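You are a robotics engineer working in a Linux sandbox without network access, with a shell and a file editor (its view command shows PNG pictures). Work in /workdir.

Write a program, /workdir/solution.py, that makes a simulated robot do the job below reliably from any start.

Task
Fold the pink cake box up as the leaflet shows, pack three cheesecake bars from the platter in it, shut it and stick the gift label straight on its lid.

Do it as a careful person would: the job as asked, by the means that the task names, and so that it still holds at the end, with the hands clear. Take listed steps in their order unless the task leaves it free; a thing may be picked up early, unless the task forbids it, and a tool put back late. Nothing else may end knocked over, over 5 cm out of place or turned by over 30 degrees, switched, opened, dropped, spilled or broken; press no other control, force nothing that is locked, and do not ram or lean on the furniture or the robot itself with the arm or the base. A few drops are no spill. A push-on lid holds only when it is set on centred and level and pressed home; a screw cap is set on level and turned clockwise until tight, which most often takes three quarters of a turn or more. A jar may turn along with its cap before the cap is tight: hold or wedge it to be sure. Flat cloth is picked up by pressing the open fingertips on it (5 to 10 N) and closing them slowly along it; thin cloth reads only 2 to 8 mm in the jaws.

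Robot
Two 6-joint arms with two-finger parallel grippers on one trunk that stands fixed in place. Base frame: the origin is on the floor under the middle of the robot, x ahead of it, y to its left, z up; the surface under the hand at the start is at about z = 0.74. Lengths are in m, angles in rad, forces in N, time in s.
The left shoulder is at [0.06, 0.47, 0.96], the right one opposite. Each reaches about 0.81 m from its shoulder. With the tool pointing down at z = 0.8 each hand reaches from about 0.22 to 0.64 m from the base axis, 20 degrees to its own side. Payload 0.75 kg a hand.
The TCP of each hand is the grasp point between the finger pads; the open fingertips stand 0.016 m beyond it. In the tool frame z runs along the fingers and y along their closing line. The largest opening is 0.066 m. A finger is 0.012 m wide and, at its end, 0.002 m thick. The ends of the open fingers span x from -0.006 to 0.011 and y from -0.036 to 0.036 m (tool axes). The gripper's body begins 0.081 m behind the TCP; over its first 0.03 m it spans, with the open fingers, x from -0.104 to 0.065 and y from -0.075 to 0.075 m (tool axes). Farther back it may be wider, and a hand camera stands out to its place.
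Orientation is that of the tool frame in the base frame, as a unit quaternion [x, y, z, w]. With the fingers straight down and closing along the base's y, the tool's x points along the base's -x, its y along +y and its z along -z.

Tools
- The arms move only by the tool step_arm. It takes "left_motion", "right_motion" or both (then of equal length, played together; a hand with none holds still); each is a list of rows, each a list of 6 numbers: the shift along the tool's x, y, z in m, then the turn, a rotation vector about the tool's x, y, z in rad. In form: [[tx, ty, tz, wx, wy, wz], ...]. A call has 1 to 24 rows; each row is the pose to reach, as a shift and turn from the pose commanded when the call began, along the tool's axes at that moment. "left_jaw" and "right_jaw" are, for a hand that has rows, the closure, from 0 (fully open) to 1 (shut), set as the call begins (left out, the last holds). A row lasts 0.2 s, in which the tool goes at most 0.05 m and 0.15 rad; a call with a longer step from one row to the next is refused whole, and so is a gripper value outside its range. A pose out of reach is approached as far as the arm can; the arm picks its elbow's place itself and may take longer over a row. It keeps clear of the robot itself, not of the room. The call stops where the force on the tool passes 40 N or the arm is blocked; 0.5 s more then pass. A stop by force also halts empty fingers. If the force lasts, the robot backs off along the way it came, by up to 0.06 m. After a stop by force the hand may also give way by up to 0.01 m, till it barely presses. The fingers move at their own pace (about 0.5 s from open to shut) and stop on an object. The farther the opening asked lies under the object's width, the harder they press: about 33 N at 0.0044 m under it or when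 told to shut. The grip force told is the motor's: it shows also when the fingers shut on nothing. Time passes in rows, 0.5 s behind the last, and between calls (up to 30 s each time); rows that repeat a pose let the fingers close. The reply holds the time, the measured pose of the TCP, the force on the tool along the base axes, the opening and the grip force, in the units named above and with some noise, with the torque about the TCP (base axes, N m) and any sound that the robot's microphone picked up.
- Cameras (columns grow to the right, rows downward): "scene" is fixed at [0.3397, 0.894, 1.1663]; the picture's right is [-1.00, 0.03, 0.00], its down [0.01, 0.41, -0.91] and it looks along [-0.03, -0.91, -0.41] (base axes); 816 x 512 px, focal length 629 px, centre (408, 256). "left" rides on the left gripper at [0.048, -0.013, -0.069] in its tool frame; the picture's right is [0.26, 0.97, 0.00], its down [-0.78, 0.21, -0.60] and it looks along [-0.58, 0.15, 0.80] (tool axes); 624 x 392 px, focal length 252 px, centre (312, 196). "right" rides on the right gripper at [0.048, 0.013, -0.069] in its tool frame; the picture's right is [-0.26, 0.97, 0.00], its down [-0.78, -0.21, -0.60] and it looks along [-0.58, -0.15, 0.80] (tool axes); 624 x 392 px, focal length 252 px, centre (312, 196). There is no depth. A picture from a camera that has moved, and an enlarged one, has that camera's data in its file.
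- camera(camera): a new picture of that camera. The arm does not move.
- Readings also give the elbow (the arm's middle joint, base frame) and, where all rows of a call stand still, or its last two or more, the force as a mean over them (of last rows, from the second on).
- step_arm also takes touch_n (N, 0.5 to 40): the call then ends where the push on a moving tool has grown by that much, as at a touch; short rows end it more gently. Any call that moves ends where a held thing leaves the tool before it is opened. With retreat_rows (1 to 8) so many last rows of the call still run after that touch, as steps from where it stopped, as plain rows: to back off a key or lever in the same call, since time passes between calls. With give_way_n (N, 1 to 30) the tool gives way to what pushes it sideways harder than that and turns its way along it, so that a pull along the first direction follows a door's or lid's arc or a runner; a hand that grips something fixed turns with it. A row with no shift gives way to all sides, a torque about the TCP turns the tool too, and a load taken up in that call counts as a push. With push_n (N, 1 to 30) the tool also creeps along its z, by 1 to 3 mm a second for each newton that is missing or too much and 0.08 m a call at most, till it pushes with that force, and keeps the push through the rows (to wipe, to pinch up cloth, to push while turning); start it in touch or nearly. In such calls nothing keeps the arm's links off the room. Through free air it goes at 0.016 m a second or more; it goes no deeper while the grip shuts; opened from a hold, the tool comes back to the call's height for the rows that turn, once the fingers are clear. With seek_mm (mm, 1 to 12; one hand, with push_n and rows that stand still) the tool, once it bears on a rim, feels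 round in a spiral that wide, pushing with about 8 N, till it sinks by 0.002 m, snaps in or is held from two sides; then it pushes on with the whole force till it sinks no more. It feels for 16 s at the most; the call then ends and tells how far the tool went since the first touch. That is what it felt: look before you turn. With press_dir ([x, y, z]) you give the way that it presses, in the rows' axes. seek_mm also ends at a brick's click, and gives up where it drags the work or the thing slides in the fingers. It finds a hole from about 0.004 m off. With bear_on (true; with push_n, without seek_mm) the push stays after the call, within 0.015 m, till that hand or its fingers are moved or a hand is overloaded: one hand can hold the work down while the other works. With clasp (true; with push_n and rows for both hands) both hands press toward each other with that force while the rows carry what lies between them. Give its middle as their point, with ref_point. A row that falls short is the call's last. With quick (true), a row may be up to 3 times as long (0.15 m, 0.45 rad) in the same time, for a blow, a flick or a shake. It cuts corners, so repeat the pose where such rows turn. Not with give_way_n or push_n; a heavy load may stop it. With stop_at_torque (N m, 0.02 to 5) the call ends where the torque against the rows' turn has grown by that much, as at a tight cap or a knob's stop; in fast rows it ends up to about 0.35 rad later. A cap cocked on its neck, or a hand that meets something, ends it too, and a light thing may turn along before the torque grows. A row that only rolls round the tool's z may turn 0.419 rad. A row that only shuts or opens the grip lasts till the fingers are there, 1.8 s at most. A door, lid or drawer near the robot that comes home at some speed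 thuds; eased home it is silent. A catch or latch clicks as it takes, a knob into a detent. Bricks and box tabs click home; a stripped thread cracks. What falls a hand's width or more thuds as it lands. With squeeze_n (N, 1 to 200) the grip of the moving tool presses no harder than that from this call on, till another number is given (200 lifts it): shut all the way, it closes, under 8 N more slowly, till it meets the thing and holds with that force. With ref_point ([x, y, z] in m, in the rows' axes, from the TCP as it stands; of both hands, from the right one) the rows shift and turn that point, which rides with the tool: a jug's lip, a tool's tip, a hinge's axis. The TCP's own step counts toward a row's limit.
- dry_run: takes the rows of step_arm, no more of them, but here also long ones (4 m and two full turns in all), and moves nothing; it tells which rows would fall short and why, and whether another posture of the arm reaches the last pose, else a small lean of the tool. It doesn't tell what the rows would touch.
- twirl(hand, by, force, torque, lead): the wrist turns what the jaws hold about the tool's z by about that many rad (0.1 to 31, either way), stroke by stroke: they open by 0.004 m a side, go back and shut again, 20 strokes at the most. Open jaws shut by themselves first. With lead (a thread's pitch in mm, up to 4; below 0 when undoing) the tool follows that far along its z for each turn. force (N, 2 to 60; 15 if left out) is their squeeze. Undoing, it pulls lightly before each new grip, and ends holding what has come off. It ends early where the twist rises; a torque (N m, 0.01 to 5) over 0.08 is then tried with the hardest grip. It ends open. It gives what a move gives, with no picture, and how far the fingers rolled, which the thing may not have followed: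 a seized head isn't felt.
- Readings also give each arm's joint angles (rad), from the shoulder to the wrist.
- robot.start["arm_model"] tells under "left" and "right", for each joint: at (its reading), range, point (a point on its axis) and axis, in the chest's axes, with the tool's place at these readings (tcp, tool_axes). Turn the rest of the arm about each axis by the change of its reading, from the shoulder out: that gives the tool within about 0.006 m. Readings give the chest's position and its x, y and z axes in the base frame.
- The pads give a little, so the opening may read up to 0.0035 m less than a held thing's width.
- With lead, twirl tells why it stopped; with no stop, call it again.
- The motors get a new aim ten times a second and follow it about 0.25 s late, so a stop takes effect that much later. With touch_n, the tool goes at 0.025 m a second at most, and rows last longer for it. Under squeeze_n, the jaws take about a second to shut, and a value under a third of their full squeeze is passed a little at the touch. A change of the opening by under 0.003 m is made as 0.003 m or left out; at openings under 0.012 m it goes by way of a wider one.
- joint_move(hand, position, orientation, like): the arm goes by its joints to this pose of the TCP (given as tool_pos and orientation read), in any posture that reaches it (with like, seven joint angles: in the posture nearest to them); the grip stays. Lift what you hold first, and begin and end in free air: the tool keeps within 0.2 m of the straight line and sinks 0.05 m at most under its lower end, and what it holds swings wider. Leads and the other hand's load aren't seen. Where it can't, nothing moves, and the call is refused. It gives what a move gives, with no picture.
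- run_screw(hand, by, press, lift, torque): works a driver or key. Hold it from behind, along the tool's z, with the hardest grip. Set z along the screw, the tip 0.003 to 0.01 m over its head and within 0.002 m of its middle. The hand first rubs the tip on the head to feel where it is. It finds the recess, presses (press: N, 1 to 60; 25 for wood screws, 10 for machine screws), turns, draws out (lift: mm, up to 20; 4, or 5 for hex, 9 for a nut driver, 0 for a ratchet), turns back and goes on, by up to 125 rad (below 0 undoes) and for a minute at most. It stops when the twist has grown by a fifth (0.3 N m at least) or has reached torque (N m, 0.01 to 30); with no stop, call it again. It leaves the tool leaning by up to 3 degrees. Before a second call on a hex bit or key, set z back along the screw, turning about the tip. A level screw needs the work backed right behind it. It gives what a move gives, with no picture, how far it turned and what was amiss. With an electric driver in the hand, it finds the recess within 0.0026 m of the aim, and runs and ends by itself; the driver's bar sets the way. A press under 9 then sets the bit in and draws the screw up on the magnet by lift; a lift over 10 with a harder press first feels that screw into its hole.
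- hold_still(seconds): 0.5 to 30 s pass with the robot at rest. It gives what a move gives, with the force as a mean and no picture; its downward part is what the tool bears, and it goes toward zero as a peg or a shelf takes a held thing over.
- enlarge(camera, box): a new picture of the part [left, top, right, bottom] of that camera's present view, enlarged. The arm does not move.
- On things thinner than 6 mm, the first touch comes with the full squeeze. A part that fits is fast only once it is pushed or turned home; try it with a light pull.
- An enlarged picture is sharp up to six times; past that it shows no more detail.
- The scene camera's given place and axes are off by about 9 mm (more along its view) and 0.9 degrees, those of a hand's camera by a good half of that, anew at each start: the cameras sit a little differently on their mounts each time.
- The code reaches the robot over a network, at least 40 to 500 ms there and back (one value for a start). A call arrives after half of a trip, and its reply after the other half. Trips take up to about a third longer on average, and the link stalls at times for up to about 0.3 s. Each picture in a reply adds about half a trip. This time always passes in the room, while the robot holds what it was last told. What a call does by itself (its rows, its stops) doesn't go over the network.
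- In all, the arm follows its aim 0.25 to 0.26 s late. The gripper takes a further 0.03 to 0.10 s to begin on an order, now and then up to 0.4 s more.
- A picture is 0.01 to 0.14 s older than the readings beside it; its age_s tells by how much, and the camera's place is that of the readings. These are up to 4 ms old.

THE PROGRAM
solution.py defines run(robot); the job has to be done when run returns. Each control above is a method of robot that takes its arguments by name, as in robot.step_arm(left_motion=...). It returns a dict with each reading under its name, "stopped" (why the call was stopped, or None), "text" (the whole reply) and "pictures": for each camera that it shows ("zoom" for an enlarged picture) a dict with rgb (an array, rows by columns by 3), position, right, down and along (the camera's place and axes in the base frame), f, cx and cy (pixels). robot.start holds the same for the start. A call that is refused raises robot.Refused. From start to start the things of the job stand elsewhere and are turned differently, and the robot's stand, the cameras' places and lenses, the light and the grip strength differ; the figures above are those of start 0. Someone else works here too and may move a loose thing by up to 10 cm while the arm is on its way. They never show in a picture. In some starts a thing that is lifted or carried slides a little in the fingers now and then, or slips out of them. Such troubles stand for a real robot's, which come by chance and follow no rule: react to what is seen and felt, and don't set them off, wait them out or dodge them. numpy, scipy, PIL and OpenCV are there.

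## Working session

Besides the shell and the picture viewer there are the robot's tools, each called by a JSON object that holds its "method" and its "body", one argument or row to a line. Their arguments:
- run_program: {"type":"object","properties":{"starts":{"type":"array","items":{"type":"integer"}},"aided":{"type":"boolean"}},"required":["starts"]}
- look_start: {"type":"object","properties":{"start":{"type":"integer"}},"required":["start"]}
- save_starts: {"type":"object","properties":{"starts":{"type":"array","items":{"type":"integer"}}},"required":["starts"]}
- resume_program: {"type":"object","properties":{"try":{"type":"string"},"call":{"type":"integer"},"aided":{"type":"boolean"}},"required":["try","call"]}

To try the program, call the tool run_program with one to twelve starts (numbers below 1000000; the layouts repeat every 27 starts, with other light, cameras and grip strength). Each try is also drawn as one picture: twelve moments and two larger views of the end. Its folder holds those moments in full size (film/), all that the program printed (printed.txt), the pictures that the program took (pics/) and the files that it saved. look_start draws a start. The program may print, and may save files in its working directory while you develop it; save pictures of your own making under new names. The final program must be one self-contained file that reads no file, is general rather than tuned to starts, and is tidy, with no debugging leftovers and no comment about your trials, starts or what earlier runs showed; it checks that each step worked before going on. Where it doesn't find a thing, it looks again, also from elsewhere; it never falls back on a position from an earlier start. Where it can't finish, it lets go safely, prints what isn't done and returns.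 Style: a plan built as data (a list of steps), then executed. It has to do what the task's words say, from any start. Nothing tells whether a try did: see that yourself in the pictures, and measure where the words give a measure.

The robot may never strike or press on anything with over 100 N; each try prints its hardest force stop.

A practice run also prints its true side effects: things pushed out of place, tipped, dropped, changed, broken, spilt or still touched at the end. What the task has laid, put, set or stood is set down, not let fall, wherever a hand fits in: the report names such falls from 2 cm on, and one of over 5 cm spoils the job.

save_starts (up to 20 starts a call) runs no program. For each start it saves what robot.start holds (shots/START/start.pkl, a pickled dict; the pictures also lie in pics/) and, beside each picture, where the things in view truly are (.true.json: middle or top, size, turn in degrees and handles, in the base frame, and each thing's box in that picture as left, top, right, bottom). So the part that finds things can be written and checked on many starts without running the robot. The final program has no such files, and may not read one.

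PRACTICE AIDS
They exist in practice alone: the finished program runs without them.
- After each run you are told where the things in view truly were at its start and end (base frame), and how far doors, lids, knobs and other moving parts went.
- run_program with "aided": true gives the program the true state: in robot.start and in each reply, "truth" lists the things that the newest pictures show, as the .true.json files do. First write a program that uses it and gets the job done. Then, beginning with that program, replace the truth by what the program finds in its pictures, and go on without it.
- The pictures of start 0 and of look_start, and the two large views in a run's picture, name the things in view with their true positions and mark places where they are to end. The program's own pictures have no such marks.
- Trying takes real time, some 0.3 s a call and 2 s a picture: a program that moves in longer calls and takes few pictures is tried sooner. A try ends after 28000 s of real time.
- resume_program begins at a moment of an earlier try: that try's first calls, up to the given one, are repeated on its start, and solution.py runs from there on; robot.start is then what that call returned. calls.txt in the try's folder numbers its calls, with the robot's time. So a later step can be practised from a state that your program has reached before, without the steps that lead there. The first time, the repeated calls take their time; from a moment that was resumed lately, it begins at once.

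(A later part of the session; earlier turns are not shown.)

{"method": "run_program", "body": {
  "starts": [27,28,30,31,56,59,60,61,62,63,64,65],
  "aided": true
}}

```text
start 27: the program ran to its end; ended at 1612 s after 945 calls; force stops 1, the hardest at 40 N; side effects: none; picture: runs/091_start27/film.png
truly, at the start (base frame, m): pink cake box middle [0.252, -0.017, 0.741], turned -99.0 degrees; cheesecake bar middle [0.346, 0.375, 0.758], turned 53.0 degrees; pink cake box inside top [0.255, -0.018, 0.743], turned -99.0 degrees; cheesecake bar middle [0.282, 0.42, 0.758], turned 57.0 degrees; cheesecake bar middle [0.41, 0.33, 0.758], turned 58.0 degrees; gift label middle [0.427, -0.271, 0.815], turned -99.0 degrees; pink cake box back wall middle [0.339, -0.031, 0.741], turned to -0.0 degrees (shut 90.0, open 0.0); pink cake box lid middle [0.424, -0.044, 0.741], turned to -0.0 degrees (shut 90.0, open 0.0); pink cake box right back ear middle [0.319, -0.144, 0.741], turned to 0.0 degrees (shut 90.0, open 0.0); pink cake box right lid wing middle [0.408, -0.148, 0.741], turned to 0.0 degrees (shut 90.0, open 0.0); pink cake box left back ear middle [0.355, 0.083, 0.741], turned to 0.0 degrees (shut 90.0, open 0.0); pink cake box left lid wing middle [0.44, 0.06, 0.741], turned to 0.0 degrees (shut 90.0, open 0.0); pink cake box right outer wall middle [0.232, -0.14, 0.741], turned to -0.0 degrees (shut 90.0, open 0.0); pink cake box tuck flap middle [0.506, -0.057, 0.741], turned to -0.0 degrees (shut 90.0, open 0.0); pink cake box left outer wall middle [0.271, 0.107, 0.741], turned to -0.0 degrees (shut 90.0, open 0.0); pink cake box right wall top middle [0.227, -0.175, 0.741], turned to 0.0 degrees (shut 90.0, open 0.0)
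truly, at the end (base frame, m): pink cake box middle [0.342, -0.003, 0.741], turned -89.0 degrees; cheesecake bar middle [0.346, 0.375, 0.758], turned 53.0 degrees; pink cake box inside top [0.346, -0.003, 0.743], turned -89.0 degrees; cheesecake bar middle [0.282, 0.42, 0.758], turned 57.0 degrees; cheesecake bar middle [0.41, 0.33, 0.758], turned 58.0 degrees; gift label middle [0.427, -0.271, 0.815], turned -99.0 degrees; pink cake box left lid wing middle [0.413, 0.103, 0.859], turned to 0.0 degrees (shut 90.0, open 0.0); pink cake box left wall top middle [0.34, 0.13, 0.794], turned to 37.9 degrees (shut 90.0, open 0.0); pink cake box left inner wall middle [0.341, 0.1, 0.808], turned to 71.9 degrees (shut 90.0, open 0.0); pink cake box right lid wing middle [0.417, -0.107, 0.859], turned to 0.0 degrees (shut 90.0, open 0.0); pink cake box right inner wall middle [0.345, -0.194, 0.754], turned to 22.3 degrees (shut 90.0, open 0.0); pink cake box left outer wall middle [0.34, 0.11, 0.766], turned to 51.4 degrees (shut 90.0, open 0.0); pink cake box left front ear middle [0.308, 0.088, 0.773], turned to 87.0 degrees (shut 90.0, open 0.0); pink cake box right wall top middle [0.345, -0.163, 0.742], turned to 0.7 degrees (shut 90.0, open 0.0); platter middle [0.346, 0.375, 0.743], turned 55.0 degrees; pink cake box right front ear middle [0.311, -0.095, 0.773], turned to 86.9 degrees (shut 90.0, open 0.0)
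truly, parts that move: pink cake box back wall turns from 90 (shut) to 0 (open) degrees: -0 at the start, -0.4 to 146.5 on the way, 82.2 at the end; pink cake box lid turns from 90 (shut) to 0 (open) degrees: -0 at the start, -10.6 to 2 on the way, -0.1 at the end; pink cake box right back ear turns from 90 (shut) to 0 (open) degrees: 0 at the start, -23.7 to 136.7 on the way, 80.1 at the end; pink cake box right lid wing turns from 90 (shut) to 0 (open) degrees: 0 at the start, 0 to 0 on the way, 0 at the end; pink cake box left back ear turns from 90 (shut) to 0 (open) degrees: 0 at the start, -23.9 to 141.2 on the way, 83.6 at the end; pink cake box left lid wing turns from 90 (shut) to 0 (open) degrees: 0 at the start, 0 to 0.1 on the way, 0 at the end; pink cake box right outer wall turns from 90 (shut) to 0 (open) degrees: -0 at the start, -0.2 to 0.6 on the way, 0.4 at the end; pink cake box tuck flap turns from 90 (shut) to 0 (open) degrees: -0 at the start, -0 to -0 on the way, 0 at the end
raise the front wall more: a move fell short: stopped in row 1 (left hand): the force on the tool passed its limit at 40 N (the readings are from after the stop); the commanded pose is now the measured one
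FAILED 12 latch the left wall it did not work in 4 tries
END step 12 t=1612 real 2018 | F=88 B=82 LFE=87 LBE=84 LO=51 LT=38 LI=72 RFE=87 RBE=80 RI=22 | 0.342 -0.003 -89 tilt 0

start 28: the program ran to its end; ended at 1453 s after 808 calls; force stops 0; side effects: none; picture: runs/091_start28/film.png
truly, at the start (base frame, m): pink cake box middle [0.31, 0.004, 0.741], turned -55.0 degrees; cheesecake bar middle [0.54, 0.376, 0.758], turned 85.0 degrees; pink cake box inside top [0.314, 0.006, 0.743], turned -55.0 degrees; cheesecake bar middle [0.462, 0.379, 0.758], turned 89.0 degrees; cheesecake bar middle [0.618, 0.372, 0.758], turned 90.0 degrees; gift label middle [0.458, -0.262, 0.815], turned -83.0 degrees; pink cake box right outer wall middle [0.381, -0.099, 0.741], turned to -0.0 degrees (shut 90.0, open 0.0); pink cake box right wall top middle [0.401, -0.128, 0.741], turned to 0.0 degrees (shut 90.0, open 0.0); pink cake box right front ear middle [0.304, -0.14, 0.741], turned to -0.0 degrees (shut 90.0, open 0.0); pink cake box right back ear middle [0.447, -0.042, 0.741], turned to 0.0 degrees (shut 90.0, open 0.0); pink cake box front wall middle [0.238, -0.046, 0.741], turned to 0.0 degrees (shut 90.0, open 0.0); pink cake box back wall middle [0.383, 0.054, 0.741], turned to -0.0 degrees (shut 90.0, open 0.0); pink cake box right inner wall middle [0.42, -0.156, 0.741], turned to 0.0 degrees (shut 90.0, open 0.0); pink cake box right lid wing middle [0.514, 0.017, 0.741], turned to 0.0 degrees (shut 90.0, open 0.0); pink cake box lid middle [0.454, 0.103, 0.741], turned to -0.0 degrees (shut 90.0, open 0.0); pink cake box left outer wall middle [0.239, 0.107, 0.741], turned to -0.0 degrees (shut 90.0, open 0.0)
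truly, at the end (base frame, m): pink cake box middle [0.321, 0.026, 0.741], turned -89.0 degrees; cheesecake bar middle [0.54, 0.376, 0.758], turned 85.0 degrees; pink cake box inside top [0.325, 0.026, 0.743], turned -89.0 degrees; cheesecake bar middle [0.462, 0.379, 0.758], turned 89.0 degrees; cheesecake bar middle [0.618, 0.372, 0.758], turned 90.0 degrees; gift label middle [0.458, -0.262, 0.815], turned -83.0 degrees; pink cake box left lid wing middle [0.391, 0.132, 0.859], turned to 0.0 degrees (shut 90.0, open 0.0); pink cake box left wall top middle [0.319, 0.158, 0.794], turned to 39.2 degrees (shut 90.0, open 0.0); pink cake box left inner wall middle [0.319, 0.129, 0.809], turned to 68.5 degrees (shut 90.0, open 0.0); pink cake box right lid wing middle [0.395, -0.078, 0.859], turned to 0.1 degrees (shut 90.0, open 0.0); pink cake box right inner wall middle [0.325, -0.166, 0.754], turned to 22.0 degrees (shut 90.0, open 0.0); pink cake box left outer wall middle [0.319, 0.139, 0.766], turned to 51.6 degrees (shut 90.0, open 0.0); pink cake box left front ear middle [0.285, 0.116, 0.774], turned to 86.7 degrees (shut 90.0, open 0.0); pink cake box left back ear middle [0.355, 0.119, 0.774], turned to 83.6 degrees (shut 90.0, open 0.0); pink cake box tuck flap middle [0.404, 0.027, 0.94], turned to 0.1 degrees (shut 90.0, open 0.0); pink cake box right wall top middle [0.325, -0.134, 0.742], turned to 0.7 degrees (shut 90.0, open 0.0)
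truly, parts that move: pink cake box right outer wall turns from 90 (shut) to 0 (open) degrees: -0 at the start, -0.1 to 0.7 on the way, 0.4 at the end; pink cake box right wall top turns from 90 (shut) to 0 (open) degrees: 0 at the start, -0.8 to 2.3 on the way, 0.7 at the end; pink cake box right front ear turns from 90 (shut) to 0 (open) degrees: -0 at the start, -23.7 to 146.5 on the way, 86.4 at the end; pink cake box right back ear turns from 90 (shut) to 0 (open) degrees: 0 at the start, -19.5 to 133.3 on the way, 78.2 at the end; pink cake box front wall turns from 90 (shut) to 0 (open) degrees: 0 at the start, 0 to 146.7 on the way, 85 at the end; pink cake box back wall turns from 90 (shut) to 0 (open) degrees: -0 at the start, -0.8 to 145 on the way, 83 at the end; pink cake box right inner wall turns from 90 (shut) to 0 (open) degrees: 0 at the start, -0.1 to 47.4 on the way, 22 at the end; pink cake box right lid wing turns from 90 (shut) to 0 (open) degrees: 0 at the start, 0 to 0.2 on the way, 0.1 at the end
FAILED 12 latch the left wall it did not work in 4 tries
END step 12 t=1452 real 1844 | F=85 B=83 LFE=87 LBE=84 LO=52 LT=39 LI=68 RFE=86 RBE=78 RI=22 | 0.321 0.026 -89 tilt 0

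start 30: the program ran to its end; ended at 1695 s after 919 calls; force stops 0; side effects: none; picture: runs/091_start30/film.png
truly, at the start (base frame, m): pink cake box middle [0.36, -0.051, 0.741], turned -117.0 degrees; cheesecake bar middle [0.347, 0.299, 0.758], turned 162.0 degrees; pink cake box inside top [0.363, -0.052, 0.743], turned -117.0 degrees; cheesecake bar middle [0.4, 0.446, 0.758], turned 163.0 degrees; cheesecake bar middle [0.373, 0.372, 0.758], turned 158.0 degrees; gift label middle [0.426, -0.352, 0.815], turned -114.0 degrees; platter middle [0.373, 0.372, 0.743], turned 160.0 degrees; pink cake box left inner wall middle [0.448, 0.122, 0.741], turned to 0.0 degrees (shut 90.0, open 0.0); pink cake box left wall top middle [0.433, 0.092, 0.741], turned to 0.0 degrees (shut 90.0, open 0.0); pink cake box left front ear middle [0.335, 0.091, 0.741], turned to -0.0 degrees (shut 90.0, open 0.0); pink cake box front wall middle [0.282, -0.011, 0.741], turned to 0.0 degrees (shut 90.0, open 0.0); pink cake box left outer wall middle [0.417, 0.061, 0.741], turned to -0.0 degrees (shut 90.0, open 0.0); pink cake box right front ear middle [0.23, -0.113, 0.741], turned to -0.0 degrees (shut 90.0, open 0.0); pink cake box right outer wall middle [0.303, -0.162, 0.741], turned to -0.0 degrees (shut 90.0, open 0.0); pink cake box right wall top middle [0.287, -0.193, 0.741], turned to 0.0 degrees (shut 90.0, open 0.0); pink cake box back wall middle [0.438, -0.091, 0.741], turned to -0.0 degrees (shut 90.0, open 0.0)
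truly, at the end (base frame, m): pink cake box middle [0.342, 0.002, 0.741], turned -88.0 degrees; cheesecake bar middle [0.347, 0.299, 0.758], turned 162.0 degrees; pink cake box inside top [0.346, 0.002, 0.743], turned -88.0 degrees; cheesecake bar middle [0.4, 0.446, 0.758], turned 163.0 degrees; cheesecake bar middle [0.373, 0.372, 0.758], turned 158.0 degrees; gift label middle [0.426, -0.352, 0.815], turned -114.0 degrees; pink cake box left lid wing middle [0.411, 0.11, 0.859], turned to 0.0 degrees (shut 90.0, open 0.0); pink cake box left wall top middle [0.337, 0.134, 0.794], turned to 40.1 degrees (shut 90.0, open 0.0); pink cake box left inner wall middle [0.338, 0.104, 0.807], turned to 71.3 degrees (shut 90.0, open 0.0); pink cake box right lid wing middle [0.419, -0.101, 0.859], turned to 0.1 degrees (shut 90.0, open 0.0); pink cake box right inner wall middle [0.349, -0.19, 0.754], turned to 20.7 degrees (shut 90.0, open 0.0); pink cake box left outer wall middle [0.338, 0.115, 0.766], turned to 51.6 degrees (shut 90.0, open 0.0); pink cake box left front ear middle [0.306, 0.092, 0.773], turned to 87.1 degrees (shut 90.0, open 0.0); pink cake box right wall top middle [0.348, -0.158, 0.742], turned to 0.3 degrees (shut 90.0, open 0.0); pink cake box right front ear middle [0.313, -0.091, 0.773], turned to 85.6 degrees (shut 90.0, open 0.0); pink cake box left back ear middle [0.374, 0.096, 0.775], turned to 83.5 degrees (shut 90.0, open 0.0)
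truly, parts that move: pink cake box left inner wall turns from 90 (shut) to 0 (open) degrees: 0 at the start, 0 to 120.1 on the way, 71.3 at the end; pink cake box left wall top turns from 90 (shut) to 0 (open) degrees: 0 at the start, -4.1 to 77.3 on the way, 40.1 at the end; pink cake box left front ear turns from 90 (shut) to 0 (open) degrees: -0 at the start, -13.7 to 147 on the way, 87.1 at the end; pink cake box front wall turns from 90 (shut) to 0 (open) degrees: 0 at the start, 0 to 148.9 on the way, 87.8 at the end; pink cake box left outer wall turns from 90 (shut) to 0 (open) degrees: -0 at the start, -0.2 to 90.4 on the way, 51.6 at the end; pink cake box right front ear turns from 90 (shut) to 0 (open) degrees: -0 at the start, -29.4 to 145.3 on the way, 85.6 at the end; pink cake box right outer wall turns from 90 (shut) to 0 (open) degrees: -0 at the start, -0.1 to 1.3 on the way, 0.6 at the end; pink cake box right wall top turns from 90 (shut) to 0 (open) degrees: 0 at the start, -1 to 4.7 on the way, 0.3 at the end
fold the back wall: the left hand has no proper hold: its jaws read 0.0 mm
FAILED 12 latch the left wall it did not work in 4 tries
END step 12 t=1695 real 2029 | F=88 B=82 LFE=87 LBE=84 LO=52 LT=40 LI=71 RFE=86 RBE=83 RI=21 | 0.342 0.002 -88 tilt 0

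start 31: the program ran to its end; ended at 2418 s after 1217 calls; force stops 0; side effects: none; picture: runs/091_start31/film.png
truly, at the start (base frame, m): pink cake box middle [0.392, 0.091, 0.741], turned 64.0 degrees; cheesecake bar middle [0.376, 0.536, 0.758], turned 158.0 degrees; pink cake box inside top [0.389, 0.092, 0.743], turned 64.0 degrees; cheesecake bar middle [0.343, 0.466, 0.758], turned 153.0 degrees; cheesecake bar middle [0.31, 0.395, 0.758], turned 157.0 degrees; gift label middle [0.481, -0.27, 0.815], turned -87.0 degrees; pink cake box left back ear middle [0.264, 0.025, 0.741], turned to 0.0 degrees (shut 90.0, open 0.0); pink cake box left outer wall middle [0.338, -0.022, 0.741], turned to -0.0 degrees (shut 90.0, open 0.0); pink cake box left wall top middle [0.323, -0.053, 0.741], turned to 0.0 degrees (shut 90.0, open 0.0); pink cake box left inner wall middle [0.308, -0.084, 0.741], turned to 0.0 degrees (shut 90.0, open 0.0); pink cake box left lid wing middle [0.189, 0.072, 0.741], turned to 0.0 degrees (shut 90.0, open 0.0); pink cake box back wall middle [0.313, 0.129, 0.741], turned to -0.0 degrees (shut 90.0, open 0.0); pink cake box left front ear middle [0.421, -0.051, 0.741], turned to -0.0 degrees (shut 90.0, open 0.0); pink cake box lid middle [0.235, 0.166, 0.741], turned to -0.0 degrees (shut 90.0, open 0.0); pink cake box front wall middle [0.471, 0.053, 0.741], turned to 0.0 degrees (shut 90.0, open 0.0); pink cake box right lid wing middle [0.281, 0.261, 0.741], turned to 0.0 degrees (shut 90.0, open 0.0)
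truly, at the end (base frame, m): gift label middle [0.412, -0.004, 0.804], turned -89.0 degrees; pink cake box left wall top middle [0.405, 0.108, 0.805], turned to 87.4 degrees (shut 90.0, open 0.0); pink cake box right wall top middle [0.406, -0.072, 0.805], turned to 85.6 degrees (shut 90.0, open 0.0); pink cake box left outer wall middle [0.405, 0.112, 0.773], turned to 89.6 degrees (shut 90.0, open 0.0); pink cake box left lid wing middle [0.406, 0.101, 0.779], turned to 89.0 degrees (shut 90.0, open 0.0); pink cake box left inner wall middle [0.405, 0.105, 0.774], turned to 91.9 degrees (shut 90.0, open 0.0); pink cake box right outer wall middle [0.406, -0.075, 0.773], turned to 89.6 degrees (shut 90.0, open 0.0); pink cake box right inner wall middle [0.406, -0.068, 0.774], turned to 93.7 degrees (shut 90.0, open 0.0); label feeder middle [0.519, -0.268, 0.777], turned -87.0 degrees; pink cake box lid middle [0.406, 0.018, 0.802], turned to 91.1 degrees (shut 90.0, open 0.0); platter middle [0.343, 0.466, 0.743], turned 155.0 degrees; pink cake box front wall middle [0.349, 0.018, 0.773], turned to 89.2 degrees (shut 90.0, open 0.0)
truly, parts that move: pink cake box left back ear turns from 90 (shut) to 0 (open) degrees: 0 at the start, -28.9 to 142 on the way, 89.5 at the end; pink cake box left outer wall turns from 90 (shut) to 0 (open) degrees: -0 at the start, -0.1 to 90.3 on the way, 89.6 at the end; pink cake box left wall top turns from 90 (shut) to 0 (open) degrees: 0 at the start, -4 to 88.6 on the way, 87.4 at the end; pink cake box left inner wall turns from 90 (shut) to 0 (open) degrees: 0 at the start, 0 to 110 on the way, 91.9 at the end; pink cake box left lid wing turns from 90 (shut) to 0 (open) degrees: 0 at the start, 0 to 160.3 on the way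, 89 at the end; pink cake box back wall turns from 90 (shut) to 0 (open) degrees: -0 at the start, -0.6 to 148.6 on the way, 91.2 at the end; pink cake box left front ear turns from 90 (shut) to 0 (open) degrees: -0 at the start, -9.3 to 148.1 on the way, 89.5 at the end; pink cake box lid turns from 90 (shut) to 0 (open) degrees: -0 at the start, -13 to 91.5 on the way, 91.1 at the end
END step 25 t=2418 real 3051 | F=89 B=91 lid=91 T=88 LFE=90 LBE=90 LW=89 LO=90 LT=87 LI=92 RFE=90 RBE=90 RW=89 RO=90 RT=86 RI=94 | 0.339 0.006 -91 tilt 0

start 56: the program ran to its end; ended at 1638 s after 845 calls; force stops 0; side effects: none; picture: runs/091_start56/film.png
truly, at the start (base frame, m): pink cake box middle [0.498, 0.003, 0.741], turned 109.0 degrees; cheesecake bar middle [0.336, 0.481, 0.758], turned -50.0 degrees; pink cake box inside top [0.494, 0.002, 0.743], turned 109.0 degrees; cheesecake bar middle [0.278, 0.428, 0.758], turned -45.0 degrees; cheesecake bar middle [0.394, 0.533, 0.758], turned -46.0 degrees; gift label middle [0.426, -0.362, 0.815], turned -67.0 degrees; pink cake box right lid wing middle [0.298, 0.044, 0.741], turned to 0.0 degrees (shut 90.0, open 0.0); pink cake box lid middle [0.334, -0.055, 0.741], turned to -0.0 degrees (shut 90.0, open 0.0); pink cake box tuck flap middle [0.256, -0.082, 0.741], turned to -0.0 degrees (shut 90.0, open 0.0); pink cake box right back ear middle [0.378, 0.083, 0.741], turned to 0.0 degrees (shut 90.0, open 0.0); pink cake box back wall middle [0.415, -0.026, 0.741], turned to -0.0 degrees (shut 90.0, open 0.0); pink cake box left lid wing middle [0.368, -0.154, 0.741], turned to 0.0 degrees (shut 90.0, open 0.0); pink cake box right outer wall middle [0.457, 0.121, 0.741], turned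 to -0.0 degrees (shut 90.0, open 0.0); pink cake box right inner wall middle [0.434, 0.186, 0.741], turned to 0.0 degrees (shut 90.0, open 0.0); platter middle [0.336, 0.481, 0.743], turned -48.0 degrees; pink cake box right wall top middle [0.445, 0.154, 0.741], turned to 0.0 degrees (shut 90.0, open 0.0)
truly, at the end (base frame, m): pink cake box middle [0.326, 0.005, 0.741], turned -88.0 degrees; cheesecake bar middle [0.336, 0.481, 0.758], turned -50.0 degrees; pink cake box inside top [0.33, 0.005, 0.743], turned -88.0 degrees; cheesecake bar middle [0.278, 0.428, 0.758], turned -45.0 degrees; cheesecake bar middle [0.394, 0.533, 0.758], turned -46.0 degrees; gift label middle [0.426, -0.362, 0.815], turned -67.0 degrees; pink cake box left lid wing middle [0.387, 0.112, 0.859], turned to 0.1 degrees (shut 90.0, open 0.0); pink cake box left wall top middle [0.32, 0.137, 0.794], turned to 36.2 degrees (shut 90.0, open 0.0); pink cake box right lid wing middle [0.396, -0.098, 0.859], turned to 0.0 degrees (shut 90.0, open 0.0); pink cake box left inner wall middle [0.321, 0.108, 0.808], turned to 72.2 degrees (shut 90.0, open 0.0); pink cake box right inner wall middle [0.334, -0.187, 0.754], turned to 22.2 degrees (shut 90.0, open 0.0); pink cake box left outer wall middle [0.321, 0.117, 0.766], turned to 51.6 degrees (shut 90.0, open 0.0); pink cake box left front ear middle [0.29, 0.094, 0.772], turned to 87.1 degrees (shut 90.0, open 0.0); pink cake box right wall top middle [0.332, -0.155, 0.742], turned to 0.7 degrees (shut 90.0, open 0.0); pink cake box left back ear middle [0.356, 0.098, 0.773], turned to 84.0 degrees (shut 90.0, open 0.0); pink cake box right front ear middle [0.297, -0.088, 0.772], turned to 86.5 degrees (shut 90.0, open 0.0)
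truly, parts that move: pink cake box right lid wing turns from 90 (shut) to 0 (open) degrees: 0 at the start, 0 to 0.2 on the way, 0 at the end; pink cake box lid turns from 90 (shut) to 0 (open) degrees: -0 at the start, -13.5 to 0.5 on the way, -0.5 at the end; pink cake box tuck flap turns from 90 (shut) to 0 (open) degrees: -0 at the start, -0 to 0.2 on the way, 0.1 at the end; pink cake box right back ear turns from 90 (shut) to 0 (open) degrees: 0 at the start, -34.2 to 138.4 on the way, 81.3 at the end; pink cake box back wall turns from 90 (shut) to 0 (open) degrees: -0 at the start, -0.9 to 150.1 on the way, 85.8 at the end; pink cake box left lid wing turns from 90 (shut) to 0 (open) degrees: 0 at the start, 0 to 0.2 on the way, 0.1 at the end; pink cake box right outer wall turns from 90 (shut) to 0 (open) degrees: -0 at the start, -0.1 to 0.9 on the way, 0.4 at the end; pink cake box right inner wall turns from 90 (shut) to 0 (open) degrees: 0 at the start, -0.1 to 47 on the way, 22.2 at the end
FAILED 12 latch the left wall it did not work in 4 tries
END step 12 t=1638 real 1990 | F=89 B=86 LFE=87 LBE=84 LO=52 LT=36 LI=72 RFE=86 RBE=81 RI=22 | 0.326 0.005 -88 tilt 0

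start 59: the program ran to its end; ended at 1849 s after 1191 calls; force stops 0; side effects: none; picture: runs/091_start59/film.png
truly, at the start (base frame, m): pink cake box middle [0.286, 0.003, 0.741], turned -90.0 degrees; cheesecake bar middle [0.464, 0.372, 0.758], turned 20.0 degrees; pink cake box inside top [0.29, 0.003, 0.743], turned -90.0 degrees; cheesecake bar middle [0.493, 0.299, 0.758], turned 25.0 degrees; cheesecake bar middle [0.436, 0.444, 0.758], turned 24.0 degrees; gift label middle [0.563, -0.331, 0.815], turned -124.0 degrees; pink cake box back wall middle [0.374, 0.004, 0.741], turned to -0.0 degrees (shut 90.0, open 0.0); pink cake box right back ear middle [0.373, -0.111, 0.741], turned to 0.0 degrees (shut 90.0, open 0.0); pink cake box lid middle [0.461, 0.004, 0.741], turned to -0.0 degrees (shut 90.0, open 0.0); pink cake box left back ear middle [0.372, 0.119, 0.741], turned to 0.0 degrees (shut 90.0, open 0.0); pink cake box right outer wall middle [0.287, -0.122, 0.741], turned to -0.0 degrees (shut 90.0, open 0.0); platter middle [0.464, 0.372, 0.743], turned 22.0 degrees; pink cake box right lid wing middle [0.462, -0.101, 0.741], turned to 0.0 degrees (shut 90.0, open 0.0); pink cake box left inner wall middle [0.285, 0.197, 0.741], turned to 0.0 degrees (shut 90.0, open 0.0); pink cake box left outer wall middle [0.286, 0.128, 0.741], turned to -0.0 degrees (shut 90.0, open 0.0); pink cake box front wall middle [0.199, 0.003, 0.741], turned to -0.0 degrees (shut 90.0, open 0.0)
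truly, at the end (base frame, m): gift label middle [0.404, 0.004, 0.804], turned -91.0 degrees; pink cake box left wall top middle [0.408, 0.113, 0.805], turned to 88.2 degrees (shut 90.0, open 0.0); pink cake box left outer wall middle [0.408, 0.117, 0.773], turned to 89.6 degrees (shut 90.0, open 0.0); pink cake box right wall top middle [0.404, -0.067, 0.805], turned to 84.8 degrees (shut 90.0, open 0.0); pink cake box left lid wing middle [0.409, 0.106, 0.779], turned to 89.0 degrees (shut 90.0, open 0.0); pink cake box left inner wall middle [0.408, 0.11, 0.774], turned to 91.2 degrees (shut 90.0, open 0.0); pink cake box right outer wall middle [0.404, -0.07, 0.773], turned to 89.6 degrees (shut 90.0, open 0.0); pink cake box right inner wall middle [0.405, -0.063, 0.774], turned to 94.5 degrees (shut 90.0, open 0.0); pink cake box lid middle [0.407, 0.023, 0.802], turned to 91.2 degrees (shut 90.0, open 0.0); pink cake box front wall middle [0.35, 0.024, 0.773], turned to 89.2 degrees (shut 90.0, open 0.0); platter middle [0.464, 0.372, 0.743], turned 22.0 degrees; pink cake box back wall middle [0.462, 0.022, 0.773], turned to 91.2 degrees (shut 90.0, open 0.0); label feeder middle [0.594, -0.352, 0.777], turned -124.0 degrees
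truly, parts that move: pink cake box back wall turns from 90 (shut) to 0 (open) degrees: -0 at the start, -0.9 to 144.7 on the way, 91.2 at the end; pink cake box right back ear turns from 90 (shut) to 0 (open) degrees: 0 at the start, -18.6 to 138.5 on the way, 89.5 at the end; pink cake box lid turns from 90 (shut) to 0 (open) degrees: -0 at the start, -8.8 to 91.5 on the way, 91.2 at the end; pink cake box left back ear turns from 90 (shut) to 0 (open) degrees: 0 at the start, -21.9 to 141.2 on the way, 89.5 at the end; pink cake box right outer wall turns from 90 (shut) to 0 (open) degrees: -0 at the start, -0.2 to 90.4 on the way, 89.6 at the end; pink cake box right lid wing turns from 90 (shut) to 0 (open) degrees: 0 at the start, 0 to 163.9 on the way, 89.1 at the end; pink cake box left inner wall turns from 90 (shut) to 0 (open) degrees: 0 at the start, 0 to 110.9 on the way, 91.2 at the end; pink cake box left outer wall turns from 90 (shut) to 0 (open) degrees: -0 at the start, -0.1 to 90.4 on the way, 89.6 at the end
END step 25 t=1849 real 2394 | F=89 B=91 lid=91 T=88 LFE=90 LBE=90 LW=89 LO=90 LT=88 LI=91 RFE=90 RBE=90 RW=89 RO=90 RT=85 RI=94 | 0.339 0.001 -92 tilt 0

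start 60: the program ran to its end; ended at 2124 s after 1113 calls; force stops 0; side effects: none; picture: runs/091_start60/film.png
truly, at the start (base frame, m): pink cake box middle [0.353, 0.017, 0.741], turned -44.0 degrees; cheesecake bar middle [0.64, 0.398, 0.758], turned -65.0 degrees; pink cake box inside top [0.356, 0.02, 0.743], turned -44.0 degrees; cheesecake bar middle [0.568, 0.367, 0.758], turned -69.0 degrees; cheesecake bar middle [0.496, 0.337, 0.758], turned -64.0 degrees; gift label middle [0.418, -0.374, 0.815], turned -85.0 degrees; pink cake box right front ear middle [0.376, -0.125, 0.741], turned to -0.0 degrees (shut 90.0, open 0.0); pink cake box front wall middle [0.292, -0.046, 0.741], turned to 0.0 degrees (shut 90.0, open 0.0); pink cake box left lid wing middle [0.399, 0.216, 0.741], turned to 0.0 degrees (shut 90.0, open 0.0); pink cake box right outer wall middle [0.443, -0.07, 0.741], turned to -0.0 degrees (shut 90.0, open 0.0); pink cake box right wall top middle [0.468, -0.094, 0.741], turned to 0.0 degrees (shut 90.0, open 0.0); pink cake box left back ear middle [0.331, 0.159, 0.741], turned to 0.0 degrees (shut 90.0, open 0.0); pink cake box right inner wall middle [0.493, -0.118, 0.741], turned to 0.0 degrees (shut 90.0, open 0.0); pink cake box tuck flap middle [0.532, 0.202, 0.741], turned to -0.0 degrees (shut 90.0, open 0.0); platter middle [0.568, 0.367, 0.743], turned -67.0 degrees; pink cake box lid middle [0.474, 0.142, 0.741], turned to -0.0 degrees (shut 90.0, open 0.0)
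truly, at the end (base frame, m): gift label middle [0.408, 0.005, 0.804], turned -93.0 degrees; pink cake box left wall top middle [0.413, 0.115, 0.805], turned to 87.4 degrees (shut 90.0, open 0.0); pink cake box left outer wall middle [0.413, 0.119, 0.773], turned to 89.6 degrees (shut 90.0, open 0.0); pink cake box left lid wing middle [0.414, 0.107, 0.779], turned to 89.0 degrees (shut 90.0, open 0.0); pink cake box left inner wall middle [0.413, 0.111, 0.774], turned to 91.9 degrees (shut 90.0, open 0.0); pink cake box right wall top middle [0.403, -0.065, 0.805], turned to 86.5 degrees (shut 90.0, open 0.0); label feeder middle [0.456, -0.37, 0.777], turned -85.0 degrees; pink cake box right outer wall middle [0.402, -0.068, 0.773], turned to 89.6 degrees (shut 90.0, open 0.0); pink cake box right inner wall middle [0.403, -0.061, 0.774], turned to 92.8 degrees (shut 90.0, open 0.0); pink cake box front wall middle [0.351, 0.028, 0.773], turned to 89.3 degrees (shut 90.0, open 0.0); pink cake box lid middle [0.408, 0.025, 0.802], turned to 91.2 degrees (shut 90.0, open 0.0); platter middle [0.568, 0.367, 0.743], turned -67.0 degrees
truly, parts that move: pink cake box right front ear turns from 90 (shut) to 0 (open) degrees: -0 at the start, -20.8 to 148 on the way, 89.5 at the end; pink cake box front wall turns from 90 (shut) to 0 (open) degrees: 0 at the start, 0 to 145.6 on the way, 89.3 at the end; pink cake box left lid wing turns from 90 (shut) to 0 (open) degrees: 0 at the start, 0 to 157 on the way, 89 at the end; pink cake box right outer wall turns from 90 (shut) to 0 (open) degrees: -0 at the start, -0.2 to 90.3 on the way, 89.6 at the end; pink cake box right wall top turns from 90 (shut) to 0 (open) degrees: 0 at the start, -3.2 to 87.9 on the way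, 86.5 at the end; pink cake box left back ear turns from 90 (shut) to 0 (open) degrees: 0 at the start, -27.2 to 141.7 on the way, 89.5 at the end; pink cake box right inner wall turns from 90 (shut) to 0 (open) degrees: 0 at the start, 0 to 110.7 on the way, 92.8 at the end; pink cake box tuck flap turns from 90 (shut) to 0 (open) degrees: -0 at the start, -0 to 139 on the way, 88.4 at the end
END step 25 t=2124 real 2819 | F=89 B=91 lid=91 T=88 LFE=90 LBE=90 LW=89 LO=90 LT=87 LI=92 RFE=90 RBE=90 RW=89 RO=90 RT=86 RI=93 | 0.350 0.003 -92 tilt 0

start 61: the program ran to its end; ended at 1582 s after 890 calls; force stops 0; side effects: none; picture: runs/091_start61/film.png
truly, at the start (base frame, m): pink cake box middle [0.34, 0.064, 0.741], turned -84.0 degrees; cheesecake bar middle [0.48, 0.327, 0.758], turned 114.0 degrees; pink cake box inside top [0.344, 0.065, 0.743], turned -84.0 degrees; cheesecake bar middle [0.624, 0.387, 0.758], turned 115.0 degrees; cheesecake bar middle [0.552, 0.357, 0.758], turned 110.0 degrees; gift label middle [0.612, -0.272, 0.815], turned -119.0 degrees; pink cake box right outer wall middle [0.353, -0.06, 0.741], turned to -0.0 degrees (shut 90.0, open 0.0); pink cake box right wall top middle [0.356, -0.095, 0.741], turned to 0.0 degrees (shut 90.0, open 0.0); pink cake box right back ear middle [0.438, -0.041, 0.741], turned to 0.0 degrees (shut 90.0, open 0.0); pink cake box right front ear middle [0.266, -0.059, 0.741], turned to -0.0 degrees (shut 90.0, open 0.0); pink cake box right inner wall middle [0.36, -0.129, 0.741], turned to 0.0 degrees (shut 90.0, open 0.0); pink cake box back wall middle [0.427, 0.074, 0.741], turned to -0.0 degrees (shut 90.0, open 0.0); pink cake box front wall middle [0.252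, 0.055, 0.741], turned to -0.0 degrees (shut 90.0, open 0.0); pink cake box right lid wing middle [0.525, -0.022, 0.741], turned to 0.0 degrees (shut 90.0, open 0.0); platter middle [0.552, 0.357, 0.743], turned 112.0 degrees; pink cake box lid middle [0.513, 0.083, 0.741], turned to -0.0 degrees (shut 90.0, open 0.0)
truly, at the end (base frame, m): pink cake box middle [0.334, -0.005, 0.741], turned -93.0 degrees; cheesecake bar middle [0.48, 0.327, 0.758], turned 114.0 degrees; pink cake box inside top [0.338, -0.005, 0.743], turned -93.0 degrees; cheesecake bar middle [0.624, 0.387, 0.758], turned 115.0 degrees; gift label middle [0.612, -0.272, 0.815], turned -119.0 degrees; pink cake box right lid wing middle [0.388, -0.113, 0.86], turned to 0.1 degrees (shut 90.0, open 0.0); pink cake box right wall top middle [0.328, -0.139, 0.794], turned to 36.8 degrees (shut 90.0, open 0.0); pink cake box right inner wall middle [0.329, -0.11, 0.808], turned to 71.8 degrees (shut 90.0, open 0.0); pink cake box left lid wing middle [0.399, 0.097, 0.86], turned to 0.0 degrees (shut 90.0, open 0.0); pink cake box left wall top middle [0.339, 0.085, 0.805], turned to 82.7 degrees (shut 90.0, open 0.0); pink cake box right outer wall middle [0.329, -0.118, 0.766], turned to 50.3 degrees (shut 90.0, open 0.0); pink cake box right front ear middle [0.298, -0.094, 0.772], turned to 87.5 degrees (shut 90.0, open 0.0); pink cake box tuck flap middle [0.396, -0.008, 0.942], turned to 0.0 degrees (shut 90.0, open 0.0); pink cake box right back ear middle [0.362, -0.098, 0.772], turned to 85.8 degrees (shut 90.0, open 0.0); pink cake box left front ear middle [0.307, 0.087, 0.772], turned to 89.5 degrees (shut 90.0, open 0.0); pink cake box left outer wall middle [0.339, 0.088, 0.773],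 turned to 89.6 degrees (shut 90.0, open 0.0)
truly, parts that move: pink cake box right outer wall turns from 90 (shut) to 0 (open) degrees: -0 at the start, -0.3 to 90.4 on the way, 50.3 at the end; pink cake box right wall top turns from 90 (shut) to 0 (open) degrees: 0 at the start, -3.4 to 68.1 on the way, 36.8 at the end; pink cake box right back ear turns from 90 (shut) to 0 (open) degrees: 0 at the start, -22.4 to 138.6 on the way, 85.8 at the end; pink cake box right front ear turns from 90 (shut) to 0 (open) degrees: -0 at the start, -32.3 to 147.6 on the way, 87.5 at the end; pink cake box right inner wall turns from 90 (shut) to 0 (open) degrees: 0 at the start, 0 to 120.8 on the way, 71.8 at the end; pink cake box back wall turns from 90 (shut) to 0 (open) degrees: -0 at the start, -0.8 to 146.1 on the way, 89.1 at the end; pink cake box front wall turns from 90 (shut) to 0 (open) degrees: -0 at the start, -0 to 149.5 on the way, 89.3 at the end; pink cake box right lid wing turns from 90 (shut) to 0 (open) degrees: 0 at the start, 0 to 0.2 on the way, 0.1 at the end
FAILED 14 latch the right wall it did not work in 4 tries
END step 14 t=1582 real 2004 | F=89 B=89 LFE=90 LBE=90 LO=90 LT=83 LI=96 RFE=88 RBE=86 RO=50 RT=37 RI=72 | 0.334 -0.005 -93 tilt 0

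start 62: the program ran to its end; ended at 2249 s after 1139 calls; force stops 0; side effects: none; picture: runs/091_start62/film.png
truly, at the start (base frame, m): pink cake box middle [0.379, -0.01, 0.741], turned -59.0 degrees; cheesecake bar middle [0.658, 0.396, 0.758], turned 118.0 degrees; pink cake box inside top [0.382, -0.008, 0.743], turned -59.0 degrees; cheesecake bar middle [0.516, 0.332, 0.758], turned 117.0 degrees; cheesecake bar middle [0.587, 0.364, 0.758], turned 113.0 degrees; gift label middle [0.535, -0.344, 0.815], turned -87.0 degrees; pink cake box front wall middle [0.304, -0.056, 0.741], turned to 0.0 degrees (shut 90.0, open 0.0); pink cake box left lid wing middle [0.474, 0.171, 0.741], turned to 0.0 degrees (shut 90.0, open 0.0); pink cake box left front ear middle [0.245, 0.043, 0.741], turned to -0.0 degrees (shut 90.0, open 0.0); pink cake box right front ear middle [0.365, -0.153, 0.741], turned to -0.0 degrees (shut 90.0, open 0.0); pink cake box left back ear middle [0.393, 0.133, 0.741], turned to 0.0 degrees (shut 90.0, open 0.0); pink cake box left inner wall middle [0.278, 0.156, 0.741], turned to 0.0 degrees (shut 90.0, open 0.0); pink cake box left outer wall middle [0.314, 0.097, 0.741], turned to -0.0 degrees (shut 90.0, open 0.0); pink cake box right outer wall middle [0.444, -0.117, 0.741], turned to -0.0 degrees (shut 90.0, open 0.0); platter middle [0.587, 0.364, 0.743], turned 115.0 degrees; pink cake box left wall top middle [0.296, 0.127, 0.741], turned to 0.0 degrees (shut 90.0, open 0.0)
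truly, at the end (base frame, m): gift label middle [0.418, 0.001, 0.805], turned -89.0 degrees; pink cake box left wall top middle [0.412, 0.111, 0.805], turned to 88.2 degrees (shut 90.0, open 0.0); pink cake box left outer wall middle [0.412, 0.115, 0.773], turned to 89.6 degrees (shut 90.0, open 0.0); pink cake box left lid wing middle [0.413, 0.103, 0.779], turned to 89.1 degrees (shut 90.0, open 0.0); pink cake box left inner wall middle [0.412, 0.107, 0.774], turned to 91.1 degrees (shut 90.0, open 0.0); pink cake box right wall top middle [0.414, -0.069, 0.805], turned to 86.4 degrees (shut 90.0, open 0.0); pink cake box right outer wall middle [0.414, -0.073, 0.773], turned to 89.6 degrees (shut 90.0, open 0.0); pink cake box right inner wall middle [0.414, -0.065, 0.774], turned to 92.9 degrees (shut 90.0, open 0.0); pink cake box lid middle [0.413, 0.021, 0.802], turned to 91.4 degrees (shut 90.0, open 0.0); pink cake box front wall middle [0.356, 0.02, 0.773], turned to 89.4 degrees (shut 90.0, open 0.0); label feeder middle [0.573, -0.342, 0.777], turned -87.0 degrees; platter middle [0.587, 0.364, 0.743], turned 115.0 degrees
truly, parts that move: pink cake box front wall turns from 90 (shut) to 0 (open) degrees: 0 at the start, 0 to 144.4 on the way, 89.4 at the end; pink cake box left lid wing turns from 90 (shut) to 0 (open) degrees: 0 at the start, 0 to 156.9 on the way, 89.1 at the end; pink cake box left front ear turns from 90 (shut) to 0 (open) degrees: -0 at the start, -6.1 to 146.2 on the way, 89.5 at the end; pink cake box right front ear turns from 90 (shut) to 0 (open) degrees: -0 at the start, -17.8 to 145.4 on the way, 89.5 at the end; pink cake box left back ear turns from 90 (shut) to 0 (open) degrees: 0 at the start, -24.6 to 141.8 on the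 way, 89.5 at the end; pink cake box left inner wall turns from 90 (shut) to 0 (open) degrees: 0 at the start, 0 to 111.6 on the way, 91.1 at the end; pink cake box left outer wall turns from 90 (shut) to 0 (open) degrees: -0 at the start, -0.2 to 90.4 on the way, 89.6 at the end; pink cake box right outer wall turns from 90 (shut) to 0 (open) degrees: -0 at the start, -0.2 to 90.4 on the way, 89.6 at the end
END step 25 t=2248 real 2873 | F=89 B=91 lid=91 T=88 LFE=90 LBE=90 LW=89 LO=90 LT=88 LI=91 RFE=90 RBE=90 RW=89 RO=90 RT=86 RI=93 | 0.350 0.003 -88 tilt 0

start 63: the program ran to its end; ended at 1948 s after 1186 calls; force stops 0; side effects: none; picture: runs/091_start63/film.png
truly, at the start (base frame, m): pink cake box middle [0.336, 0.188, 0.741], turned -120.0 degrees; cheesecake bar middle [0.443, 0.608, 0.758], turned 154.0 degrees; pink cake box inside top [0.339, 0.186, 0.743], turned -120.0 degrees; cheesecake bar middle [0.368, 0.471, 0.758], turned 153.0 degrees; cheesecake bar middle [0.406, 0.54, 0.758], turned 149.0 degrees; gift label middle [0.431, -0.289, 0.815], turned -83.0 degrees; pink cake box right wall top middle [0.255, 0.05, 0.741], turned to 0.0 degrees (shut 90.0, open 0.0); pink cake box right inner wall middle [0.238, 0.02, 0.741], turned to 0.0 degrees (shut 90.0, open 0.0); pink cake box right outer wall middle [0.273, 0.08, 0.741], turned to -0.0 degrees (shut 90.0, open 0.0); pink cake box right back ear middle [0.352, 0.045, 0.741], turned to 0.0 degrees (shut 90.0, open 0.0); pink cake box right lid wing middle [0.433, 0.008, 0.741], turned to 0.0 degrees (shut 90.0, open 0.0); pink cake box back wall middle [0.412, 0.143, 0.741], turned to -0.0 degrees (shut 90.0, open 0.0); pink cake box lid middle [0.486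, 0.099, 0.741], turned to -0.0 degrees (shut 90.0, open 0.0); pink cake box front wall middle [0.26, 0.232, 0.741], turned to 0.0 degrees (shut 90.0, open 0.0); platter middle [0.406, 0.54, 0.743], turned 151.0 degrees; pink cake box left front ear middle [0.319, 0.331, 0.741], turned to -0.0 degrees (shut 90.0, open 0.0)
truly, at the end (base frame, m): gift label middle [0.415, 0.006, 0.804], turned -90.0 degrees; pink cake box left wall top middle [0.413, 0.113, 0.805], turned to 86.1 degrees (shut 90.0, open 0.0); label feeder middle [0.468, -0.284, 0.777], turned -83.0 degrees; pink cake box left outer wall middle [0.413, 0.116, 0.773], turned to 89.6 degrees (shut 90.0, open 0.0); pink cake box right wall top middle [0.414, -0.067, 0.804], turned to 93.6 degrees (shut 90.0, open 0.0); pink cake box left lid wing middle [0.414, 0.105, 0.779], turned to 89.1 degrees (shut 90.0, open 0.0); pink cake box left inner wall middle [0.413, 0.109, 0.774], turned to 93.2 degrees (shut 90.0, open 0.0); pink cake box right outer wall middle [0.414, -0.071, 0.773], turned to 89.6 degrees (shut 90.0, open 0.0); pink cake box right lid wing middle [0.415, -0.06, 0.779], turned to 89.0 degrees (shut 90.0, open 0.0); pink cake box right inner wall middle [0.414, -0.064, 0.773], turned to 85.7 degrees (shut 90.0, open 0.0); pink cake box lid middle [0.414, 0.023, 0.802], turned to 91.3 degrees (shut 90.0, open 0.0); pink cake box front wall middle [0.356, 0.022, 0.773], turned to 89.3 degrees (shut 90.0, open 0.0); platter middle [0.406, 0.54, 0.743], turned 151.0 degrees
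truly, parts that move: pink cake box right wall top turns from 90 (shut) to 0 (open) degrees: 0 at the start, -3.2 to 94.9 on the way, 93.6 at the end; pink cake box right inner wall turns from 90 (shut) to 0 (open) degrees: 0 at the start, 0 to 110.7 on the way, 85.7 at the end; pink cake box right outer wall turns from 90 (shut) to 0 (open) degrees: -0 at the start, -0.2 to 90.4 on the way, 89.6 at the end; pink cake box right back ear turns from 90 (shut) to 0 (open) degrees: 0 at the start, -23.9 to 137.6 on the way, 89.5 at the end; pink cake box right lid wing turns from 90 (shut) to 0 (open) degrees: 0 at the start, 0 to 158.8 on the way, 89 at the end; pink cake box back wall turns from 90 (shut) to 0 (open) degrees: -0 at the start, -1 to 146.6 on the way, 91.1 at the end; pink cake box lid turns from 90 (shut) to 0 (open) degrees: -0 at the start, -11.6 to 91.5 on the way, 91.3 at the end; pink cake box front wall turns from 90 (shut) to 0 (open) degrees: 0 at the start, 0 to 149.8 on the way, 89.3 at the end
END step 25 t=1948 real 2553 | F=89 B=91 lid=91 T=88 LFE=90 LBE=90 LW=89 LO=90 LT=86 LI=93 RFE=90 RBE=90 RW=89 RO=90 RT=94 RI=86 | 0.341 0.014 -91 tilt 0

start 64: the program ran to its end; ended at 2441 s after 1333 calls; force stops 0; side effects: none; picture: runs/091_start64/film.png
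truly, at the start (base frame, m): pink cake box middle [0.451, -0.049, 0.741], turned 138.0 degrees; cheesecake bar middle [0.457, 0.436, 0.758], turned 138.0 degrees; pink cake box inside top [0.448, -0.052, 0.743], turned 138.0 degrees; cheesecake bar middle [0.347, 0.326, 0.758], turned 137.0 degrees; cheesecake bar middle [0.402, 0.381, 0.758], turned 133.0 degrees; gift label middle [0.288, -0.389, 0.815], turned -75.0 degrees; platter middle [0.402, 0.381, 0.743], turned 135.0 degrees; pink cake box right inner wall middle [0.306, 0.081, 0.741], turned to 0.0 degrees (shut 90.0, open 0.0); pink cake box right front ear middle [0.423, 0.092, 0.741], turned to -0.0 degrees (shut 90.0, open 0.0); pink cake box right back ear middle [0.307, -0.037, 0.741], turned to 0.0 degrees (shut 90.0, open 0.0); pink cake box right wall top middle [0.332, 0.058, 0.741], turned to 0.0 degrees (shut 90.0, open 0.0); pink cake box right lid wing middle [0.255, -0.109, 0.741], turned to 0.0 degrees (shut 90.0, open 0.0); pink cake box right outer wall middle [0.358, 0.035, 0.741], turned to -0.0 degrees (shut 90.0, open 0.0); pink cake box back wall middle [0.392, -0.115, 0.741], turned to -0.0 degrees (shut 90.0, open 0.0); pink cake box lid middle [0.334, -0.179, 0.741], turned to -0.0 degrees (shut 90.0, open 0.0); pink cake box front wall middle [0.509, 0.016, 0.741], turned to 0.0 degrees (shut 90.0, open 0.0)
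truly, at the end (base frame, m): gift label middle [0.402, 0.006, 0.804], turned -89.0 degrees; label feeder middle [0.325, -0.379, 0.777], turned -75.0 degrees; pink cake box left wall top middle [0.402, 0.116, 0.805], turned to 86.2 degrees (shut 90.0, open 0.0); pink cake box left outer wall middle [0.402, 0.119, 0.773], turned to 89.6 degrees (shut 90.0, open 0.0); pink cake box left lid wing middle [0.403, 0.108, 0.779], turned to 89.1 degrees (shut 90.0, open 0.0); pink cake box left inner wall middle [0.402, 0.112, 0.774], turned to 93.2 degrees (shut 90.0, open 0.0); pink cake box right wall top middle [0.399, -0.064, 0.804], turned to 91.3 degrees (shut 90.0, open 0.0); platter middle [0.402, 0.381, 0.743], turned 135.0 degrees; pink cake box right outer wall middle [0.399, -0.068, 0.773], turned to 89.6 degrees (shut 90.0, open 0.0); pink cake box right lid wing middle [0.4, -0.057, 0.779], turned to 89.0 degrees (shut 90.0, open 0.0); pink cake box right inner wall middle [0.399, -0.061, 0.773], turned to 88.1 degrees (shut 90.0, open 0.0); pink cake box lid middle [0.401, 0.026, 0.802], turned to 91.2 degrees (shut 90.0, open 0.0); pink cake box front wall middle [0.344, 0.026, 0.773], turned to 89.3 degrees (shut 90.0, open 0.0)
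truly, parts that move: pink cake box right inner wall turns from 90 (shut) to 0 (open) degrees: 0 at the start, 0 to 106.3 on the way, 88.1 at the end; pink cake box right front ear turns from 90 (shut) to 0 (open) degrees: -0 at the start, -27.7 to 142.5 on the way, 89.5 at the end; pink cake box right back ear turns from 90 (shut) to 0 (open) degrees: 0 at the start, -24.1 to 139.6 on the way, 89.5 at the end; pink cake box right wall top turns from 90 (shut) to 0 (open) degrees: 0 at the start, -3.2 to 91.7 on the way, 91.3 at the end; pink cake box right lid wing turns from 90 (shut) to 0 (open) degrees: 0 at the start, 0 to 155.1 on the way, 89 at the end; pink cake box right outer wall turns from 90 (shut) to 0 (open) degrees: -0 at the start, -0.1 to 90.4 on the way, 89.6 at the end; pink cake box back wall turns from 90 (shut) to 0 (open) degrees: -0 at the start, -0.8 to 146.7 on the way, 91.1 at the end; pink cake box lid turns from 90 (shut) to 0 (open) degrees: -0 at the start, -15 to 91.5 on the way, 91.2 at the end
stick the label on: the right arm cannot reach [ 0.654 -0.216  0.912]
END step 25 t=2441 real 3148 | F=89 B=91 lid=91 T=88 LFE=90 LBE=90 LW=89 LO=90 LT=86 LI=93 RFE=90 RBE=90 RW=89 RO=90 RT=91 RI=88 | 0.401 0.026 -91 tilt 0

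start 65: the program ran to its end; ended at 1913 s after 1193 calls; force stops 0; side effects: none; picture: runs/091_start65/film.png
truly, at the start (base frame, m): pink cake box middle [0.348, -0.013, 0.741], turned -92.0 degrees; cheesecake bar middle [0.357, 0.469, 0.758], turned 18.0 degrees; pink cake box inside top [0.352, -0.013, 0.743], turned -92.0 degrees; cheesecake bar middle [0.401, 0.319, 0.758], turned 19.0 degrees; cheesecake bar middle [0.379, 0.394, 0.758], turned 14.0 degrees; gift label middle [0.408, -0.407, 0.815], turned -116.0 degrees; pink cake box right outer wall middle [0.344, -0.138, 0.741], turned to -0.0 degrees (shut 90.0, open 0.0); pink cake box right wall top middle [0.343, -0.173, 0.741], turned to 0.0 degrees (shut 90.0, open 0.0); pink cake box right back ear middle [0.431, -0.131, 0.741], turned to 0.0 degrees (shut 90.0, open 0.0); pink cake box right front ear middle [0.258, -0.125, 0.741], turned to -0.0 degrees (shut 90.0, open 0.0); platter middle [0.379, 0.394, 0.743], turned 16.0 degrees; pink cake box back wall middle [0.436, -0.016, 0.741], turned to -0.0 degrees (shut 90.0, open 0.0); pink cake box front wall middle [0.26, -0.01, 0.741], turned to 0.0 degrees (shut 90.0, open 0.0); pink cake box right inner wall middle [0.342, -0.207, 0.741], turned to 0.0 degrees (shut 90.0, open 0.0); pink cake box left inner wall middle [0.354, 0.181, 0.741], turned to 0.0 degrees (shut 90.0, open 0.0); pink cake box left wall top middle [0.353, 0.147, 0.741], turned to 0.0 degrees (shut 90.0, open 0.0)
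truly, at the end (base frame, m): gift label middle [0.411, 0.003, 0.804], turned -88.0 degrees; pink cake box left wall top middle [0.407, 0.115, 0.805], turned to 82.6 degrees (shut 90.0, open 0.0); pink cake box left outer wall middle [0.407, 0.118, 0.773], turned to 89.6 degrees (shut 90.0, open 0.0); pink cake box right wall top middle [0.413, -0.066, 0.804], turned to 93.3 degrees (shut 90.0, open 0.0); pink cake box left inner wall middle [0.407, 0.111, 0.774], turned to 96.7 degrees (shut 90.0, open 0.0); platter middle [0.379, 0.394, 0.743], turned 16.0 degrees; pink cake box right outer wall middle [0.413, -0.069, 0.773], turned to 89.6 degrees (shut 90.0, open 0.0); label feeder middle [0.441, -0.422, 0.777], turned -115.0 degrees; pink cake box right lid wing middle [0.413, -0.058, 0.779], turned to 89.0 degrees (shut 90.0, open 0.0); pink cake box right inner wall middle [0.413, -0.062, 0.773], turned to 86.1 degrees (shut 90.0, open 0.0); pink cake box lid middle [0.41, 0.025, 0.802], turned to 91.3 degrees (shut 90.0, open 0.0); pink cake box front wall middle [0.353, 0.023, 0.773], turned to 89.3 degrees (shut 90.0, open 0.0)
truly, parts that move: pink cake box right outer wall turns from 90 (shut) to 0 (open) degrees: -0 at the start, -0.2 to 90.3 on the way, 89.6 at the end; pink cake box right wall top turns from 90 (shut) to 0 (open) degrees: 0 at the start, -3.2 to 93.5 on the way, 93.3 at the end; pink cake box right back ear turns from 90 (shut) to 0 (open) degrees: 0 at the start, -24.6 to 140.5 on the way, 89.5 at the end; pink cake box right front ear turns from 90 (shut) to 0 (open) degrees: -0 at the start, -28.8 to 140.9 on the way, 89.5 at the end; pink cake box back wall turns from 90 (shut) to 0 (open) degrees: -0 at the start, -0.5 to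 146.9 on the way, 91.1 at the end; pink cake box front wall turns from 90 (shut) to 0 (open) degrees: 0 at the start, 0 to 148.7 on the way, 89.3 at the end; pink cake box right inner wall turns from 90 (shut) to 0 (open) degrees: 0 at the start, 0 to 106.9 on the way, 86.1 at the end; pink cake box left inner wall turns from 90 (shut) to 0 (open) degrees: 0 at the start, 0 to 110.7 on the way, 96.7 at the end
END step 25 t=1913 real 2569 | F=89 B=91 lid=91 T=88 LFE=90 LBE=90 LW=89 LO=90 LT=83 LI=97 RFE=90 RBE=90 RW=89 RO=90 RT=93 RI=86 | 0.346 0.008 -87 tilt 0
```

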